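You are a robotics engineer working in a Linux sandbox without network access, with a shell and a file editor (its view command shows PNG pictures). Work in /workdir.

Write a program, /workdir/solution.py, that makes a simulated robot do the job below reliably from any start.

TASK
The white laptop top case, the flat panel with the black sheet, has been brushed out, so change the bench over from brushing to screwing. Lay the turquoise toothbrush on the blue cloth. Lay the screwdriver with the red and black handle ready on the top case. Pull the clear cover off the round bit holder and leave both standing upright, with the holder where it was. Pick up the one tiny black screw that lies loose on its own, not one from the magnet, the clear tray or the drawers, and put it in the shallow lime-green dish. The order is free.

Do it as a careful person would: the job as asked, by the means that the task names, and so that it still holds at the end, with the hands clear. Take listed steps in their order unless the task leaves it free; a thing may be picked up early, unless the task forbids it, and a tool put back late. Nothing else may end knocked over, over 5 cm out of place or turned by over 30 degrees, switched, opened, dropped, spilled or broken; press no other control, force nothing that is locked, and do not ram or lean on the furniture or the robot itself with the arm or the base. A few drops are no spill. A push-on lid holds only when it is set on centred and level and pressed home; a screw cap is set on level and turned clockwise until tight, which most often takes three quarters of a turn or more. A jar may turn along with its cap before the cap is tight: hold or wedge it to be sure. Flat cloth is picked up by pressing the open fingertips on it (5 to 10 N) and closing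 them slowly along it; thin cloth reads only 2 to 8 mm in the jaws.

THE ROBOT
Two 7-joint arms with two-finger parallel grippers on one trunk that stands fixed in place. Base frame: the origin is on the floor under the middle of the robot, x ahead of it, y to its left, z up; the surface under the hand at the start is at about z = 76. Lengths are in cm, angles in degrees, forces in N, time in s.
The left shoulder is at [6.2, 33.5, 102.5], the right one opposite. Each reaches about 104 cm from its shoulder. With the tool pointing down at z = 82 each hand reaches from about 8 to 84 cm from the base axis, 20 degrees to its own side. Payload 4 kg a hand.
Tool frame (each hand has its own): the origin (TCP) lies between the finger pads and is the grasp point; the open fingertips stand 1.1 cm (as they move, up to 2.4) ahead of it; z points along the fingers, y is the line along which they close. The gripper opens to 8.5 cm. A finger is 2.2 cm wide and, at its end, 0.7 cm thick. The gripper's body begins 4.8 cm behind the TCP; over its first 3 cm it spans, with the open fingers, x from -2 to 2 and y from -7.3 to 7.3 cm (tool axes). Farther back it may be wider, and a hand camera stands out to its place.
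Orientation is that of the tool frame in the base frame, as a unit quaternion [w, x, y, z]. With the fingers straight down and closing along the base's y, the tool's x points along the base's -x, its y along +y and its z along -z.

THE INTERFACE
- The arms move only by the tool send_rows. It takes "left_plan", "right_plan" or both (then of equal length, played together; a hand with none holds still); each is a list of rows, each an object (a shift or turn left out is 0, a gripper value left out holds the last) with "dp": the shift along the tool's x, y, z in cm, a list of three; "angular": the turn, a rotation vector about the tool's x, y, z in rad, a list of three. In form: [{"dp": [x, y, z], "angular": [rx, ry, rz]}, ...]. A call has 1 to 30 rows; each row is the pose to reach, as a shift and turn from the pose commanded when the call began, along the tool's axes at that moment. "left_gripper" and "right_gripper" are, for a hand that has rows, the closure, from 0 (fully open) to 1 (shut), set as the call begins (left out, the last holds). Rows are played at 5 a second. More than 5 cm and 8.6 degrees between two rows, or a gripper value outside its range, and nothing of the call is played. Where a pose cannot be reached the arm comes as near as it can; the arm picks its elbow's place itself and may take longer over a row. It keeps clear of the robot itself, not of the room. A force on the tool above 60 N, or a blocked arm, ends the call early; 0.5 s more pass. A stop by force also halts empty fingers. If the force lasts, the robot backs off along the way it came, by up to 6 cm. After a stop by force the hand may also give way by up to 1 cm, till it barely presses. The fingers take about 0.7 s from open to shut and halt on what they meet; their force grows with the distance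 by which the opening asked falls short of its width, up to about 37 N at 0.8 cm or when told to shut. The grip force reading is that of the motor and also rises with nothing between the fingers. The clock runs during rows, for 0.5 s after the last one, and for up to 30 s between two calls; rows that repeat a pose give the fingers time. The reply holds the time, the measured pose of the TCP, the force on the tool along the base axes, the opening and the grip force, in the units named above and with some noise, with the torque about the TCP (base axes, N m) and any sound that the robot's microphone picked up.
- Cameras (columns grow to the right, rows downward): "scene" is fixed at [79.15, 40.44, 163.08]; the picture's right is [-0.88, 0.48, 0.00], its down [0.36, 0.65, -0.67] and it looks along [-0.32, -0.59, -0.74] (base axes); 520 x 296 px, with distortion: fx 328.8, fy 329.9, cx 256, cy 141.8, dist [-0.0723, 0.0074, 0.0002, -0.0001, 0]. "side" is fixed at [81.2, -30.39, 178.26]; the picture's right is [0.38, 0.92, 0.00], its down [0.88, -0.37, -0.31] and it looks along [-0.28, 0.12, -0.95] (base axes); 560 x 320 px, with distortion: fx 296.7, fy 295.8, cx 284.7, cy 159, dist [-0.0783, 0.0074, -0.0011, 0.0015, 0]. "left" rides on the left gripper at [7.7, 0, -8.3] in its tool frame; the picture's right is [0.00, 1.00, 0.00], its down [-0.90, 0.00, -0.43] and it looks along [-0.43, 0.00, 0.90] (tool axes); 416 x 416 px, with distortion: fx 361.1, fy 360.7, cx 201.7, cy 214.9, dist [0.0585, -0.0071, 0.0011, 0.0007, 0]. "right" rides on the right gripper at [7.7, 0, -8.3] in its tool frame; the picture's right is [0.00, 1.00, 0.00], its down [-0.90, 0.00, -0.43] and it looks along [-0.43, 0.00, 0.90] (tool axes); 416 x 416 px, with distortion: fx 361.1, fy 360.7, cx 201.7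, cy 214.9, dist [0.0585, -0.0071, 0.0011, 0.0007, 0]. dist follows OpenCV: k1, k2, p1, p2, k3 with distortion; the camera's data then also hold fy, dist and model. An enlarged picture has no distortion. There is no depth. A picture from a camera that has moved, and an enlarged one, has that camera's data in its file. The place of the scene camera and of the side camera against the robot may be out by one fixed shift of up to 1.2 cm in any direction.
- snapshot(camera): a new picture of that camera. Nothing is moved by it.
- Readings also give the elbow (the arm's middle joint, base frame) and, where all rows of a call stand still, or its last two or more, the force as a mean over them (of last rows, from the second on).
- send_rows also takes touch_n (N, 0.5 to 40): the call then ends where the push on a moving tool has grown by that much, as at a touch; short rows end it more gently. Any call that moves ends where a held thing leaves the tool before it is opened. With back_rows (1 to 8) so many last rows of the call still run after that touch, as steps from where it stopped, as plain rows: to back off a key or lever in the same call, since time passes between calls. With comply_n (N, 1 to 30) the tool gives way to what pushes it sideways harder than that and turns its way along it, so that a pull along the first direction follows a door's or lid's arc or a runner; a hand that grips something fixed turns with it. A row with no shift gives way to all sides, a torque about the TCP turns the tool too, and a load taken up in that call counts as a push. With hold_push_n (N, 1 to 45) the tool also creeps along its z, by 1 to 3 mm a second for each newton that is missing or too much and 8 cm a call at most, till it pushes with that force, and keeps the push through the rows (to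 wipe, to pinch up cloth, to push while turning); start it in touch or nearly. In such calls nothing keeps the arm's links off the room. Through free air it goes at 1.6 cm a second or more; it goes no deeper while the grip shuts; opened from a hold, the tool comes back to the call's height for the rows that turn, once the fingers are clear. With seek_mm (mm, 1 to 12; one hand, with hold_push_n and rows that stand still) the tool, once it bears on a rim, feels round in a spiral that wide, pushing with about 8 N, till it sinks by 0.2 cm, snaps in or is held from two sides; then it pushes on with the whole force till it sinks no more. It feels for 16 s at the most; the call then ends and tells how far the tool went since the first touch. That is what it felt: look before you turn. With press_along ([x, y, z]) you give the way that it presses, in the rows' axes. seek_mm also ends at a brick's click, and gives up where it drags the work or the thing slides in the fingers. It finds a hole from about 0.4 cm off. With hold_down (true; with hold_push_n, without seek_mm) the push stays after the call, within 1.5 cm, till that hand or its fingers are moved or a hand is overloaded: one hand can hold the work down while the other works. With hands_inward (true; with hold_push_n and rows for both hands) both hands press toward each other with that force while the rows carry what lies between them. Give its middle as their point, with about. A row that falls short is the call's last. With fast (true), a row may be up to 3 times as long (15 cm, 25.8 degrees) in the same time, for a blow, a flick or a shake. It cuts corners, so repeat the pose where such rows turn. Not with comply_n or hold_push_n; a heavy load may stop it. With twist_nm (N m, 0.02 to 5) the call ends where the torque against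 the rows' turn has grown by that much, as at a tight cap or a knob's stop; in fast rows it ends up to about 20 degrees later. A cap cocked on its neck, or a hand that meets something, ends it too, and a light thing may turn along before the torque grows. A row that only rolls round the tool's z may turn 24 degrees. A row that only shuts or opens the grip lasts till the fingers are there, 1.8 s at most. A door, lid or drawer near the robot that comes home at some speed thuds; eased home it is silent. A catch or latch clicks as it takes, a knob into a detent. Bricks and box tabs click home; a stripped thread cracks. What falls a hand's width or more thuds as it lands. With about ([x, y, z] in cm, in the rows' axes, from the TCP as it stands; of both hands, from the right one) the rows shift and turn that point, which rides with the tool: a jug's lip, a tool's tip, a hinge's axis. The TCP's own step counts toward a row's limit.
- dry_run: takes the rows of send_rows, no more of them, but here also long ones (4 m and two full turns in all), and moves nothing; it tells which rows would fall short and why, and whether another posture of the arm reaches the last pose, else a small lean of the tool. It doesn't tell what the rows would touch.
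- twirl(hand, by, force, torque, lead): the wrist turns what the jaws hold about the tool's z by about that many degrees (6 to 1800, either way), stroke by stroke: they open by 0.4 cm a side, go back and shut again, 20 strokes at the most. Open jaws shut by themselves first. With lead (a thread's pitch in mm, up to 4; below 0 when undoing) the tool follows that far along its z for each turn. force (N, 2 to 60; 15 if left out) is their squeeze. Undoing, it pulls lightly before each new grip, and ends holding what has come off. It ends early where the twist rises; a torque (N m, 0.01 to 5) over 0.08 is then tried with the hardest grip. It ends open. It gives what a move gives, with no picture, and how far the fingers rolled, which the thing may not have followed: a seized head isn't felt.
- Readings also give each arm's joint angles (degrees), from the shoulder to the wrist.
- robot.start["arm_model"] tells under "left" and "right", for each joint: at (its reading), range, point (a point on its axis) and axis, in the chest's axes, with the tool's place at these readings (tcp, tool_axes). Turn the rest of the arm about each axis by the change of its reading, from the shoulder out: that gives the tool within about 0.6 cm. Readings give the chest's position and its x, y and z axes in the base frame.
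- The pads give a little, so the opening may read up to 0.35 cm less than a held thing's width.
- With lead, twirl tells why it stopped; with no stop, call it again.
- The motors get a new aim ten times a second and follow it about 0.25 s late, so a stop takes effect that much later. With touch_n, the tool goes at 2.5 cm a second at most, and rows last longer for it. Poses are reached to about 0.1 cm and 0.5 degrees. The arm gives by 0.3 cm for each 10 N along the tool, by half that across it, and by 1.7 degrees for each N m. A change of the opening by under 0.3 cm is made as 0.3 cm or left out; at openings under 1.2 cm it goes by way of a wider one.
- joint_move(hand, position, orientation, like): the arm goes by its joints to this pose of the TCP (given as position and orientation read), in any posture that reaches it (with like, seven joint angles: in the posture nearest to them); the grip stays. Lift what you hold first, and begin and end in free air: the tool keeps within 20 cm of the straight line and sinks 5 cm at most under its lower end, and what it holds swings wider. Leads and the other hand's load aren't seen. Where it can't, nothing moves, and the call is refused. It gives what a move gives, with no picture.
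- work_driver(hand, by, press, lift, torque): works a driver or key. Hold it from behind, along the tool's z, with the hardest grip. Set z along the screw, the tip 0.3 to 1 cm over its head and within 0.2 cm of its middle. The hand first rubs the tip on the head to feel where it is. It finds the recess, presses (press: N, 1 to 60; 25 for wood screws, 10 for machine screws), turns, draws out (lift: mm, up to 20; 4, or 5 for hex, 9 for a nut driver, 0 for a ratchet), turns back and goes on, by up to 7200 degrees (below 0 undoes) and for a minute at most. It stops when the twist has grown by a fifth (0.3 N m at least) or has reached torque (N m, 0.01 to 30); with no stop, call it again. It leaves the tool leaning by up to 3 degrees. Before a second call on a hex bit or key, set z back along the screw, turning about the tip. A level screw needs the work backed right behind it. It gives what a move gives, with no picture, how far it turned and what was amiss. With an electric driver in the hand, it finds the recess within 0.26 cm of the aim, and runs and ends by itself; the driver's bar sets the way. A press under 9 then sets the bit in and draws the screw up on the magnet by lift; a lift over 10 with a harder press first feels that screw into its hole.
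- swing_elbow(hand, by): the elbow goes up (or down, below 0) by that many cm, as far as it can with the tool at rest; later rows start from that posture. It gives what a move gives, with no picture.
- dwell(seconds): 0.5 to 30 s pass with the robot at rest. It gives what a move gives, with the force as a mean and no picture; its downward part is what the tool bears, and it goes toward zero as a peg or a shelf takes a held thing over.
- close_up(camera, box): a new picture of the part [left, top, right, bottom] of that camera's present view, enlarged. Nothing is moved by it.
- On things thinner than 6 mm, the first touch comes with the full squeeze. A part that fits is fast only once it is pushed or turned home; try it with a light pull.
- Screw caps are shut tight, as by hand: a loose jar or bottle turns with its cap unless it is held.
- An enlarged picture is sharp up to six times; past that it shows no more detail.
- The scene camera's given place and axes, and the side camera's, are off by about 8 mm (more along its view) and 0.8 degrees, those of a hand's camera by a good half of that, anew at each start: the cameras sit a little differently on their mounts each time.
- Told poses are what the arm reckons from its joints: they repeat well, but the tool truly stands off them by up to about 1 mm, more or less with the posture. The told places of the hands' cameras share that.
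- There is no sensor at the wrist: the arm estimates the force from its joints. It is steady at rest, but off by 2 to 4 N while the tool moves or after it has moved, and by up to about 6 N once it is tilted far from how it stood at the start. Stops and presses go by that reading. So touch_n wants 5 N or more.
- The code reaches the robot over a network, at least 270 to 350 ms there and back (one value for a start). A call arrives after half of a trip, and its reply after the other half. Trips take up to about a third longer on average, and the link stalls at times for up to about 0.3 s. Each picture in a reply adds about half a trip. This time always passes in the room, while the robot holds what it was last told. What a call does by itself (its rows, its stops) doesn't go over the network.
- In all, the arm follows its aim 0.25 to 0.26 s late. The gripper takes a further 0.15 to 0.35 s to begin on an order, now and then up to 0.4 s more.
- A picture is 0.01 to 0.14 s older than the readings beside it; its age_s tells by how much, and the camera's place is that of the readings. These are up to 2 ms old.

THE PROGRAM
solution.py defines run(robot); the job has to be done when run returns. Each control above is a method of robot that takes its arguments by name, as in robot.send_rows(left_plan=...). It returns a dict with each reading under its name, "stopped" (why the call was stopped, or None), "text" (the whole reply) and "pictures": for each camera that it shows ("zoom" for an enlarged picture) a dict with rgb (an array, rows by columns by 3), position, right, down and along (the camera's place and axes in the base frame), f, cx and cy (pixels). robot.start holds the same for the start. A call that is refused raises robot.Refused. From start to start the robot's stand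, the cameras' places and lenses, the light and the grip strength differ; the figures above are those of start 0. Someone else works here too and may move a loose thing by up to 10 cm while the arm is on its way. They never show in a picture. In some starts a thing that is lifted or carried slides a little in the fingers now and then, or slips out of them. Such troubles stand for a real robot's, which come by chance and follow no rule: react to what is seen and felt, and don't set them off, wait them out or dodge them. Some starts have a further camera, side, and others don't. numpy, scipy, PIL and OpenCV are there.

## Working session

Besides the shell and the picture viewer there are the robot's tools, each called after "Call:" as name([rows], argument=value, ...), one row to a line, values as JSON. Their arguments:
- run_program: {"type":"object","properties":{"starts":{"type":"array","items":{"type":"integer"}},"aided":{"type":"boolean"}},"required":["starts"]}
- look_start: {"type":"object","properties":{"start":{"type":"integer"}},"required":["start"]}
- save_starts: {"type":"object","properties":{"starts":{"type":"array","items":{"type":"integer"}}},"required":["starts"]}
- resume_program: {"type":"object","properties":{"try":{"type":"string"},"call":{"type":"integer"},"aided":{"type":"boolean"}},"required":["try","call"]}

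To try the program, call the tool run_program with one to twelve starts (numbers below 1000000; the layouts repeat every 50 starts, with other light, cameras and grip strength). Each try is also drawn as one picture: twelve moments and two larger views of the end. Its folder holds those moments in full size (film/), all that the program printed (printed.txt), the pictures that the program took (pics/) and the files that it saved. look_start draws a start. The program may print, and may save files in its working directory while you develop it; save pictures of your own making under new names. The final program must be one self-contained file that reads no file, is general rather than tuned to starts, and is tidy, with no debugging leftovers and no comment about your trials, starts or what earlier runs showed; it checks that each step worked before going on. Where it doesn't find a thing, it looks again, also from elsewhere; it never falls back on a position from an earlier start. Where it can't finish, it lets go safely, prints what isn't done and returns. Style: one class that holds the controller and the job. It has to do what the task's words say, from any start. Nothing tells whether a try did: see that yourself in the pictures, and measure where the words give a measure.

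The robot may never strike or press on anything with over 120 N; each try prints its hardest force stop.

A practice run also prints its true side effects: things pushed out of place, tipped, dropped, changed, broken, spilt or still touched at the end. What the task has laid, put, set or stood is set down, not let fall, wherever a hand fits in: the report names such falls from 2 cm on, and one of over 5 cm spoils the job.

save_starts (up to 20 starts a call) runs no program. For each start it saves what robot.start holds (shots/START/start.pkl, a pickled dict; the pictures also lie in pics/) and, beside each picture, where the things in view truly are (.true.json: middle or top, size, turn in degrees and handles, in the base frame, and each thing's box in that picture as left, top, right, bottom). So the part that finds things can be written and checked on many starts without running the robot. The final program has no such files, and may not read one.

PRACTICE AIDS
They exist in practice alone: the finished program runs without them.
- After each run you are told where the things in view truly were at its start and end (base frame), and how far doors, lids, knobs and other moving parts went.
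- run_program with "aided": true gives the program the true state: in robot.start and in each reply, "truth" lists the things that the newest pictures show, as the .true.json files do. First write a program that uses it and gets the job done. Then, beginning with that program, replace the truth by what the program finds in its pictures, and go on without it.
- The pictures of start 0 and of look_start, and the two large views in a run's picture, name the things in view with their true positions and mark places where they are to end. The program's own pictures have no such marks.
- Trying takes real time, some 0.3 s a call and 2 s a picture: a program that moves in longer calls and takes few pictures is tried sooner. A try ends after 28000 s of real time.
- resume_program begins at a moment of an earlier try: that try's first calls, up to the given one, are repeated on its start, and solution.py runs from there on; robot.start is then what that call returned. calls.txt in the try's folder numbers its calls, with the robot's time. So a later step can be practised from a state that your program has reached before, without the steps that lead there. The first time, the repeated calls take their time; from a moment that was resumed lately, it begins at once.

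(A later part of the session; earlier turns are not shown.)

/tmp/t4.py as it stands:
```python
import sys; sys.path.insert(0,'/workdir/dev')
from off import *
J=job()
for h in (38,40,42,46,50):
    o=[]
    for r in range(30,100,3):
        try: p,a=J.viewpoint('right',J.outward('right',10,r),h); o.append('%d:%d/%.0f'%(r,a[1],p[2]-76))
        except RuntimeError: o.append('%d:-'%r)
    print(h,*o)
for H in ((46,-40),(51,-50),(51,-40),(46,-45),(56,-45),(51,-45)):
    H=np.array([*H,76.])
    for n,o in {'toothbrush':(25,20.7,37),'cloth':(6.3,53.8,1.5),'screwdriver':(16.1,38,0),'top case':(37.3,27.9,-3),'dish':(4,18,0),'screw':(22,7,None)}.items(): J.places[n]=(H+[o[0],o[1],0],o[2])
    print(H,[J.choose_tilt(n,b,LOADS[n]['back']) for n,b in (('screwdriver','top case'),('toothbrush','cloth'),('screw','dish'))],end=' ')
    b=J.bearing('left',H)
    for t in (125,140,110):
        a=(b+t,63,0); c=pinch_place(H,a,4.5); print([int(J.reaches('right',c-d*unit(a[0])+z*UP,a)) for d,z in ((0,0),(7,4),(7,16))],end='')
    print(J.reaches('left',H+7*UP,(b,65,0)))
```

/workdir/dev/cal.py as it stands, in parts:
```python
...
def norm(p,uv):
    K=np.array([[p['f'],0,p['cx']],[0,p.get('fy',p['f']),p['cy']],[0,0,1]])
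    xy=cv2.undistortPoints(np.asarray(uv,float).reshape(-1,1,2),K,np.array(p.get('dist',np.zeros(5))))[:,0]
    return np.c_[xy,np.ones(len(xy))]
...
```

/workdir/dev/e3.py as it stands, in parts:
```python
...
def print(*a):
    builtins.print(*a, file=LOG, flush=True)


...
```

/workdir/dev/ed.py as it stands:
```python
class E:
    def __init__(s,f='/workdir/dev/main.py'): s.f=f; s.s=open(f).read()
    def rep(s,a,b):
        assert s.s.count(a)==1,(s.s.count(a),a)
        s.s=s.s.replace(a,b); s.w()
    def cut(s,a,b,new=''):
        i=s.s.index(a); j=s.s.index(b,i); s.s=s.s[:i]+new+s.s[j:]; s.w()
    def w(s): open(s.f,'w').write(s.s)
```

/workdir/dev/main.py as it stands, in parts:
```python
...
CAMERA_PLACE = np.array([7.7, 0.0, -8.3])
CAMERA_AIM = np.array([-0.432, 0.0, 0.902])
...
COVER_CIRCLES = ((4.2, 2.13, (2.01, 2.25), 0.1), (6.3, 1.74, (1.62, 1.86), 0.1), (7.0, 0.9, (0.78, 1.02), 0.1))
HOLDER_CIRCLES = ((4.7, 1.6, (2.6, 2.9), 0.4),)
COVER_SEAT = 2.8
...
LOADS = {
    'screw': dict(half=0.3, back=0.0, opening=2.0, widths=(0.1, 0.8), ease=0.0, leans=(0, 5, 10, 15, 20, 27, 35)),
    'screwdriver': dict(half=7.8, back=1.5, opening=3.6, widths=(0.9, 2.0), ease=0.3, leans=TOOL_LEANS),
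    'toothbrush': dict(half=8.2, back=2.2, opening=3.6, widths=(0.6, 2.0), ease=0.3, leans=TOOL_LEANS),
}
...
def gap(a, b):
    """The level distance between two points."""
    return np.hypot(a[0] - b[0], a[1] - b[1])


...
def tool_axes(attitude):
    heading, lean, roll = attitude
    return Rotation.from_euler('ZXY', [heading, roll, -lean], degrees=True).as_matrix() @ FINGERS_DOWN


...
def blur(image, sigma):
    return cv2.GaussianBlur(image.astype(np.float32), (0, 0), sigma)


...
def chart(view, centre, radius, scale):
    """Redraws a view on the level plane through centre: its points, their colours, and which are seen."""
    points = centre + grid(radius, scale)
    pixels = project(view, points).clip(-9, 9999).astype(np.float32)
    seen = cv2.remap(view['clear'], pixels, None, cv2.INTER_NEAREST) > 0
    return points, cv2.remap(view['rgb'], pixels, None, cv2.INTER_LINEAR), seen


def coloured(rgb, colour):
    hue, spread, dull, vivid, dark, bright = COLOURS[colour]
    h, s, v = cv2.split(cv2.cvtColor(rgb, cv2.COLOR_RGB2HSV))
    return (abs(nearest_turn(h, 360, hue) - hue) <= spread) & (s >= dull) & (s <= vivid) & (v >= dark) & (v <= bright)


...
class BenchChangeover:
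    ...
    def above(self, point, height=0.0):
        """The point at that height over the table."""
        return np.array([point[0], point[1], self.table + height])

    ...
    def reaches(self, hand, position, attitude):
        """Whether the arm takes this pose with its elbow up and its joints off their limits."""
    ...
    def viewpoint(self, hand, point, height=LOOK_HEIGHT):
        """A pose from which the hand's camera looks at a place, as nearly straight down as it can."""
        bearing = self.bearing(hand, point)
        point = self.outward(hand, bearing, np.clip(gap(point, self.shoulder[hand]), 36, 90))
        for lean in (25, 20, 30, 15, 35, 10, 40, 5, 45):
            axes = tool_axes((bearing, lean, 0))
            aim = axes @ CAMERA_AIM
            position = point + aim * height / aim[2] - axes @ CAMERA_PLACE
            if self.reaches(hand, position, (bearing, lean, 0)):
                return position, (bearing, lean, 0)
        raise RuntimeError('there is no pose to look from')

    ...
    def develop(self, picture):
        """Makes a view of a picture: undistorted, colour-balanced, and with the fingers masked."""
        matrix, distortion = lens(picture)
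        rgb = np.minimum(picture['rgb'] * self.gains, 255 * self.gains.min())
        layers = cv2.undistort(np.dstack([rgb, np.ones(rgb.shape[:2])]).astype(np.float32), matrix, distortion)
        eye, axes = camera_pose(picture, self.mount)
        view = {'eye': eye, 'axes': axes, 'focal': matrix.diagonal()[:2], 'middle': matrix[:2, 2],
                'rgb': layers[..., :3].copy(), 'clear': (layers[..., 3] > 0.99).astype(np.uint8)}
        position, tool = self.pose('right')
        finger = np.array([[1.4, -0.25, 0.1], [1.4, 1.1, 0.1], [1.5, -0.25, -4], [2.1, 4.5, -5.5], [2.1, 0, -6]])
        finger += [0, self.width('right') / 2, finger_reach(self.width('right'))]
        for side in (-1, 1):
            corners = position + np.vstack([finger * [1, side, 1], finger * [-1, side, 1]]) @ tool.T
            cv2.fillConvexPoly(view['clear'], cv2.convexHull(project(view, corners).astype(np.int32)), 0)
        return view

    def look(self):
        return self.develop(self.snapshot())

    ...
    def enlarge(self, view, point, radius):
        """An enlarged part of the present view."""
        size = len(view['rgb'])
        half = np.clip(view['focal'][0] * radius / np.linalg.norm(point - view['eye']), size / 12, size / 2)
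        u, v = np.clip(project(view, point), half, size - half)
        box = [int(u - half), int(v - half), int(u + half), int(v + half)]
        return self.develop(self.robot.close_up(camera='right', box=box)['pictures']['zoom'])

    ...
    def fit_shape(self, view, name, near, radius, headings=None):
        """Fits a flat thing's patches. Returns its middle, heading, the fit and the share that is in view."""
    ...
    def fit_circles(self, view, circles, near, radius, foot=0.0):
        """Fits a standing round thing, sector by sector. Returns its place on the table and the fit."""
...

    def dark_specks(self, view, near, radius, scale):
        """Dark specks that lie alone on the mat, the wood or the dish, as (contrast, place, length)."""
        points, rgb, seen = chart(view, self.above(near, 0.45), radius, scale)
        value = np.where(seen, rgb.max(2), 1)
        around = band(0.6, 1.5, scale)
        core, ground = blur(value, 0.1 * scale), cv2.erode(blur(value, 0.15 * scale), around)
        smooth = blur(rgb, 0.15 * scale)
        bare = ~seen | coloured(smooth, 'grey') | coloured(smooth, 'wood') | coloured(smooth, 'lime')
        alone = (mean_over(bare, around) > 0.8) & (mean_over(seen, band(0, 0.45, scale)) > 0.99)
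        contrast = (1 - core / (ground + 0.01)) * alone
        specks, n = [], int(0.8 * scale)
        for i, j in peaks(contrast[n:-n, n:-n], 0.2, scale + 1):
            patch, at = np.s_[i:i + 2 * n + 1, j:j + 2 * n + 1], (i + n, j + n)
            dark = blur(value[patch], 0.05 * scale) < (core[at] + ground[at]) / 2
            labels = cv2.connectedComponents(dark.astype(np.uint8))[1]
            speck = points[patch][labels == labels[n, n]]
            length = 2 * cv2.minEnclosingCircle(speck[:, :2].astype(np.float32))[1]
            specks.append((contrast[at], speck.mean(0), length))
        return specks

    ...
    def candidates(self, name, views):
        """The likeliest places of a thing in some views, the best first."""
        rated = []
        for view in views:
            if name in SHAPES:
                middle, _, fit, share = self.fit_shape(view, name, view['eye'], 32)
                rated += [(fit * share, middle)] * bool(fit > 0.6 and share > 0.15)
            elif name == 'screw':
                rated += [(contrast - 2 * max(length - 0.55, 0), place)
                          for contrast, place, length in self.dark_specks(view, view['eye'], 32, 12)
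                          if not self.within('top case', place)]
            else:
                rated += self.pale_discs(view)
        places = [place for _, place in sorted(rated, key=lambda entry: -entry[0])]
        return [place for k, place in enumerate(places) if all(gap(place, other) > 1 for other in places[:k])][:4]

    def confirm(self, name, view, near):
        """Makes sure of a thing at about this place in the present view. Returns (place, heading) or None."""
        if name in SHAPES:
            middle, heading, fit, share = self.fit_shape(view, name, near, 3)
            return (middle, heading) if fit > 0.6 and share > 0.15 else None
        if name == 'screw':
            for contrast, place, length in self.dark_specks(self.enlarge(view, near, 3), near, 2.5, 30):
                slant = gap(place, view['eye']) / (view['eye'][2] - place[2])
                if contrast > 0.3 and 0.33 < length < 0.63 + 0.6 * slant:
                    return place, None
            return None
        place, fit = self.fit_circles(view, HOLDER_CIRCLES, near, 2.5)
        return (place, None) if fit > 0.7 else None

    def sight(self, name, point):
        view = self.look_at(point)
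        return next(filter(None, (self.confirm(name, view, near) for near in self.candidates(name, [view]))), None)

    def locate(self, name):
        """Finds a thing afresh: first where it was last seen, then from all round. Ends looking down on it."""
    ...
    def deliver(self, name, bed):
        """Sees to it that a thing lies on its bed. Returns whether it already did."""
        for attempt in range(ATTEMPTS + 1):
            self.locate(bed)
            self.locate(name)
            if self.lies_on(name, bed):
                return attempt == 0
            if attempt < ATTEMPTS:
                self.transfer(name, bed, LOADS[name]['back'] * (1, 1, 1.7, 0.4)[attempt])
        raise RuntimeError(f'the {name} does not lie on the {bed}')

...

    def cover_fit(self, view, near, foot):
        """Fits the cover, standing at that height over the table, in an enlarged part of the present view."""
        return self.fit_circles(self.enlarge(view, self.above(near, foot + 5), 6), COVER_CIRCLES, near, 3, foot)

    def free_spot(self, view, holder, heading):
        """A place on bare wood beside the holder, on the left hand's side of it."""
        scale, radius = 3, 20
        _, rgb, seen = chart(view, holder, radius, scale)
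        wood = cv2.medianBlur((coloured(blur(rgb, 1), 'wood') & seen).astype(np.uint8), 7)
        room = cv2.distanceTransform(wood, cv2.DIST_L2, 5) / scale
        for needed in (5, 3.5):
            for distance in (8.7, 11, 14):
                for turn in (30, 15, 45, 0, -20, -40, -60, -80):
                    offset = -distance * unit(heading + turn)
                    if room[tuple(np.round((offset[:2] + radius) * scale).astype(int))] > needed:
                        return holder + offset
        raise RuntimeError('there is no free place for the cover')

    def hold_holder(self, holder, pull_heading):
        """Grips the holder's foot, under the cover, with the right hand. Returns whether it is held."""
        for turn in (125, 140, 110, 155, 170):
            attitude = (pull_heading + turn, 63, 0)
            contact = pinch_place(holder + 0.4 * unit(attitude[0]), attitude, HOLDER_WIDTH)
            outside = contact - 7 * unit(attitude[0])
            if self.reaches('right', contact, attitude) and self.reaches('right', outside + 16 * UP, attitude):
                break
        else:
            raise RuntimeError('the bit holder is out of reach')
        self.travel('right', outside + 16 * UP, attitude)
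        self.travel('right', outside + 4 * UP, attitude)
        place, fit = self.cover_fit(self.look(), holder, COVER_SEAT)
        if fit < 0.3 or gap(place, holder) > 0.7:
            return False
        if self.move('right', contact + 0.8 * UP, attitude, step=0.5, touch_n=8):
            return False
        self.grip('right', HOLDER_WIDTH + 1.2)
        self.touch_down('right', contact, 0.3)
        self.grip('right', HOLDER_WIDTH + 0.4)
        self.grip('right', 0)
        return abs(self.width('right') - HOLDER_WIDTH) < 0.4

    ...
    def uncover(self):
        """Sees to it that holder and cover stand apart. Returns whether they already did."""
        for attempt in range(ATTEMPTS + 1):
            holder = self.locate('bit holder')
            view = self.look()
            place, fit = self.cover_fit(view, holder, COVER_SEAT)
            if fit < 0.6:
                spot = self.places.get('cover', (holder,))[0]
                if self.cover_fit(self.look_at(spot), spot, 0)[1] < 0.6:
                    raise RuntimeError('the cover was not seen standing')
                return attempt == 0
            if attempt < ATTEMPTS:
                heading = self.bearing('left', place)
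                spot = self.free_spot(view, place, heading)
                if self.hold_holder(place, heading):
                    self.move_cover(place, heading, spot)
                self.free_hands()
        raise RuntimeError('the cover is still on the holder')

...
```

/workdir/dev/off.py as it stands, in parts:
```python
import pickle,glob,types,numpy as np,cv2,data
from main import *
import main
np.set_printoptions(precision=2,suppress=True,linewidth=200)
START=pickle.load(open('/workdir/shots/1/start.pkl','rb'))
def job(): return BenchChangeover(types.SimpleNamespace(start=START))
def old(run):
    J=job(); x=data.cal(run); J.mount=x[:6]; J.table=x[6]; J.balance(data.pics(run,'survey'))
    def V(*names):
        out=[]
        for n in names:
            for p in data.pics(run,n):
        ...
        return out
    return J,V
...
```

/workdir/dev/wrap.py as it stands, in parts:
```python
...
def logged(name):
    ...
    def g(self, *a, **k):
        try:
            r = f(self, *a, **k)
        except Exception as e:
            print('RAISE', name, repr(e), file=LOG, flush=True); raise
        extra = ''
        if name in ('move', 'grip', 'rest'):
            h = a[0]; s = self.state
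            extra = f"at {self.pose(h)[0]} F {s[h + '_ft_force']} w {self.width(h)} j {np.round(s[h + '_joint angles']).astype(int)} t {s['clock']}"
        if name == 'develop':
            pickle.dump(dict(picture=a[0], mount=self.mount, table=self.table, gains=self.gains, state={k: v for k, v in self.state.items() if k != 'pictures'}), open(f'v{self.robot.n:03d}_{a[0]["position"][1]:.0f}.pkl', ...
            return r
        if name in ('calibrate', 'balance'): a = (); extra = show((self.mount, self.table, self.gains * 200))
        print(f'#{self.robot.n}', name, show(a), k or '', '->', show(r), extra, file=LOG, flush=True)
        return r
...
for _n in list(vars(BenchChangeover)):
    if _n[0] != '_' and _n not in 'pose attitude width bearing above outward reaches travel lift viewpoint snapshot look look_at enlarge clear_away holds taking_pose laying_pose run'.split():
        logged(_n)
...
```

View /tmp/m.png

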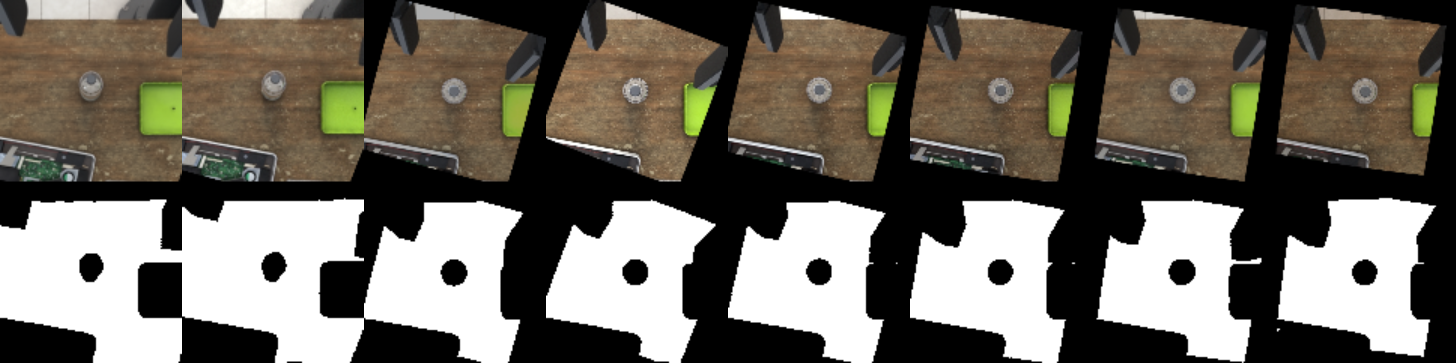

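```bash
cd /workdir/dev && python3 - <<'EOF'
from ed import E
e=E()
e.rep("        rgb = np.minimum(picture['rgb'] * self.gains, 255 * self.gains.min())","        rgb = picture['rgb'] * self.gains")
e.rep('''        _, rgb, seen = chart(view, holder, radius, scale)
        wood = cv2.medianBlur((coloured(blur(rgb, 1), 'wood') & seen).astype(np.uint8), 7)
        room = cv2.distanceTransform(wood, cv2.DIST_L2, 5) / scale''','''        points, rgb, seen = chart(view, holder, radius, scale)
        free = (coloured(blur(rgb, 1), 'wood') & seen) | (np.linalg.norm(points - holder, axis=2) < 5.5)
        room = cv2.distanceTransform(cv2.medianBlur(free.astype(np.uint8), 7), cv2.DIST_L2, 5) / scale''')
e.cut("        for lean in (25, 20, 30, 15, 35, 10, 40, 5, 45):","        raise RuntimeError('there is no pose",'''        for turn, lean in ((0, 25), (0, 30), (35, 25), (70, 25), (0, 35), (0, 40), (70, 15), (0, 45)):
            attitude = (bearing + turn, lean, 0)
            aim = tool_axes(attitude) @ CAMERA_AIM
            position = point + aim * height / aim[2] - tool_axes(attitude) @ CAMERA_PLACE
            if self.reaches(hand, position, attitude):
                return position, attitude
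''')
e.rep('''        half = np.clip(view['focal'][0] * radius / np.linalg.norm(point - view['eye']), size / 12, size / 2)
''','''        half = max(view['focal'][0] * radius / np.linalg.norm(point - view['eye']), size / 12)
        if half > size / 3:
            return view
''')
e.rep("bool(fit > 0.6 and share > 0.15)","bool(fit > 0.45 and share > 0.15)")
e.rep('''            middle, heading, fit, share = self.fit_shape(view, name, near, 3)
''','''            view = self.enlarge(view, near, 11) if name in LOADS else view
            middle, heading, fit, share = self.fit_shape(view, name, near, 3)
''')
e.rep('''        place, fit = self.fit_circles(view, HOLDER_CIRCLES, near, 2.5)
        return (place, None) if fit > 0.7 else None
''','''        place, fit = self.fit_circles(view, HOLDER_CIRCLES, near, 2.5)
        cover = self.standing_cover(view, near, 0)
        if name == 'cover':
            return None if cover is None else (cover, None)
        return (place, None) if fit > 0.7 and cover is None else None
''')
e.cut("    def cover_fit(self","    def free_spot")
e.rep('''    def dark_specks(self''','''    def standing_cover(self, view, near, foot):
        """The cover's place if it stands near there, that high over the table, in the present view; else None."""
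        view = self.enlarge(view, self.above(near, foot + 5), 6)
        place, fit = self.fit_circles(view, COVER_CIRCLES, near, 3, foot)
        return place if fit > 0.46 else None

    def dark_specks(self''')
e.rep('''        place, fit = self.cover_fit(self.look(), holder, COVER_SEAT)
        if fit < 0.3 or gap(place, holder) > 0.7:''','''        place = self.standing_cover(self.look(), holder, COVER_SEAT)
        if place is None or gap(place, holder) > 0.7:''')
e.cut("            place, fit = self.cover_fit(view, holder","                return attempt == 0",'''            place = self.standing_cover(view, holder, COVER_SEAT)
            if place is None:
                self.locate('cover')
''')
w=E('/workdir/dev/wrap.py')
w.rep("laying_pose run'","laying_pose run within pale_discs sight touch_down let_go'")
w.rep("        if name in ('calibrate', 'balance')","        if name in ('fit_shape', 'dark_specks') and a[-2] == 32 if name == 'dark_specks' else name == 'fit_shape' and a[3] == 32: return r\n        if name in ('calibrate', 'balance')")
EOF
python3 /tmp/t4.py | sed -n 3p; cat main.py wrap.py > ../solution.py
cat > sumup.py <<'EOF'
import sys,glob,re
for d in sorted(glob.glob(f'/workdir/runs/{sys.argv[1]}_*')):
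    L=open(d+'/log.txt').read().split('\n'); o=[]
    for l in L:
        m=re.match(r'#\d+ (\w+) (.*?) +-> (.*)',l)
        if l.startswith('RAISE'): o.append(l[:90])
        if not m: continue
        n,a,r=m.groups(); r=r.strip()
        if n in('take','carry','bed_in_place','hold_holder') and r!='True': o.append(l.split()[0]+n+a[:12]+' FAIL')
        if n=='move' and not r.startswith('None') and 'as was asked' not in r: o.append(l.split()[0]+r[:70])
        if n=='confirm' and r=='None': o.append(l.split()[0]+'no'+a[:10])
    f=lambda k:[float(x) for l in L for x in re.findall(k,l)]
    mn=lambda v:(min(v) if v else None)
    print(d[-12:],'z',f(r'calibrate.*\] ([\d.]+) \[')[:1],'fits',[mn(f(r'fit_shape \(view '+n+r'.*-> .* ([\d.]+) [\d.]+\) $')) for n in('top','screwd','cloth','tooth','dish')],'C3',f(r'C3.* ([\d.]+)\) $'),'C1',f(r'C1.* ([\d.]+)\) $'),'sp',re.findall(r'\(([\d.]+) \[[^\]]*\] ([\d.]+)\)','\n'.join(l for l in L if 'dark_specks' in l)).__repr__().replace("'",'').replace(' ',''),*o)
EOF
```

```text
42 30:- 33:- 36:- 39:25/31 42:25/31 45:25/31 48:25/31 51:25/31 54:25/31 57:25/31 60:25/31 63:25/31 66:25/31 69:25/31 72:25/31 75:25/31 78:25/31 81:30/31 84:30/31 87:35/31 90:35/31 93:35/31 96:35/31 99:35/31
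```

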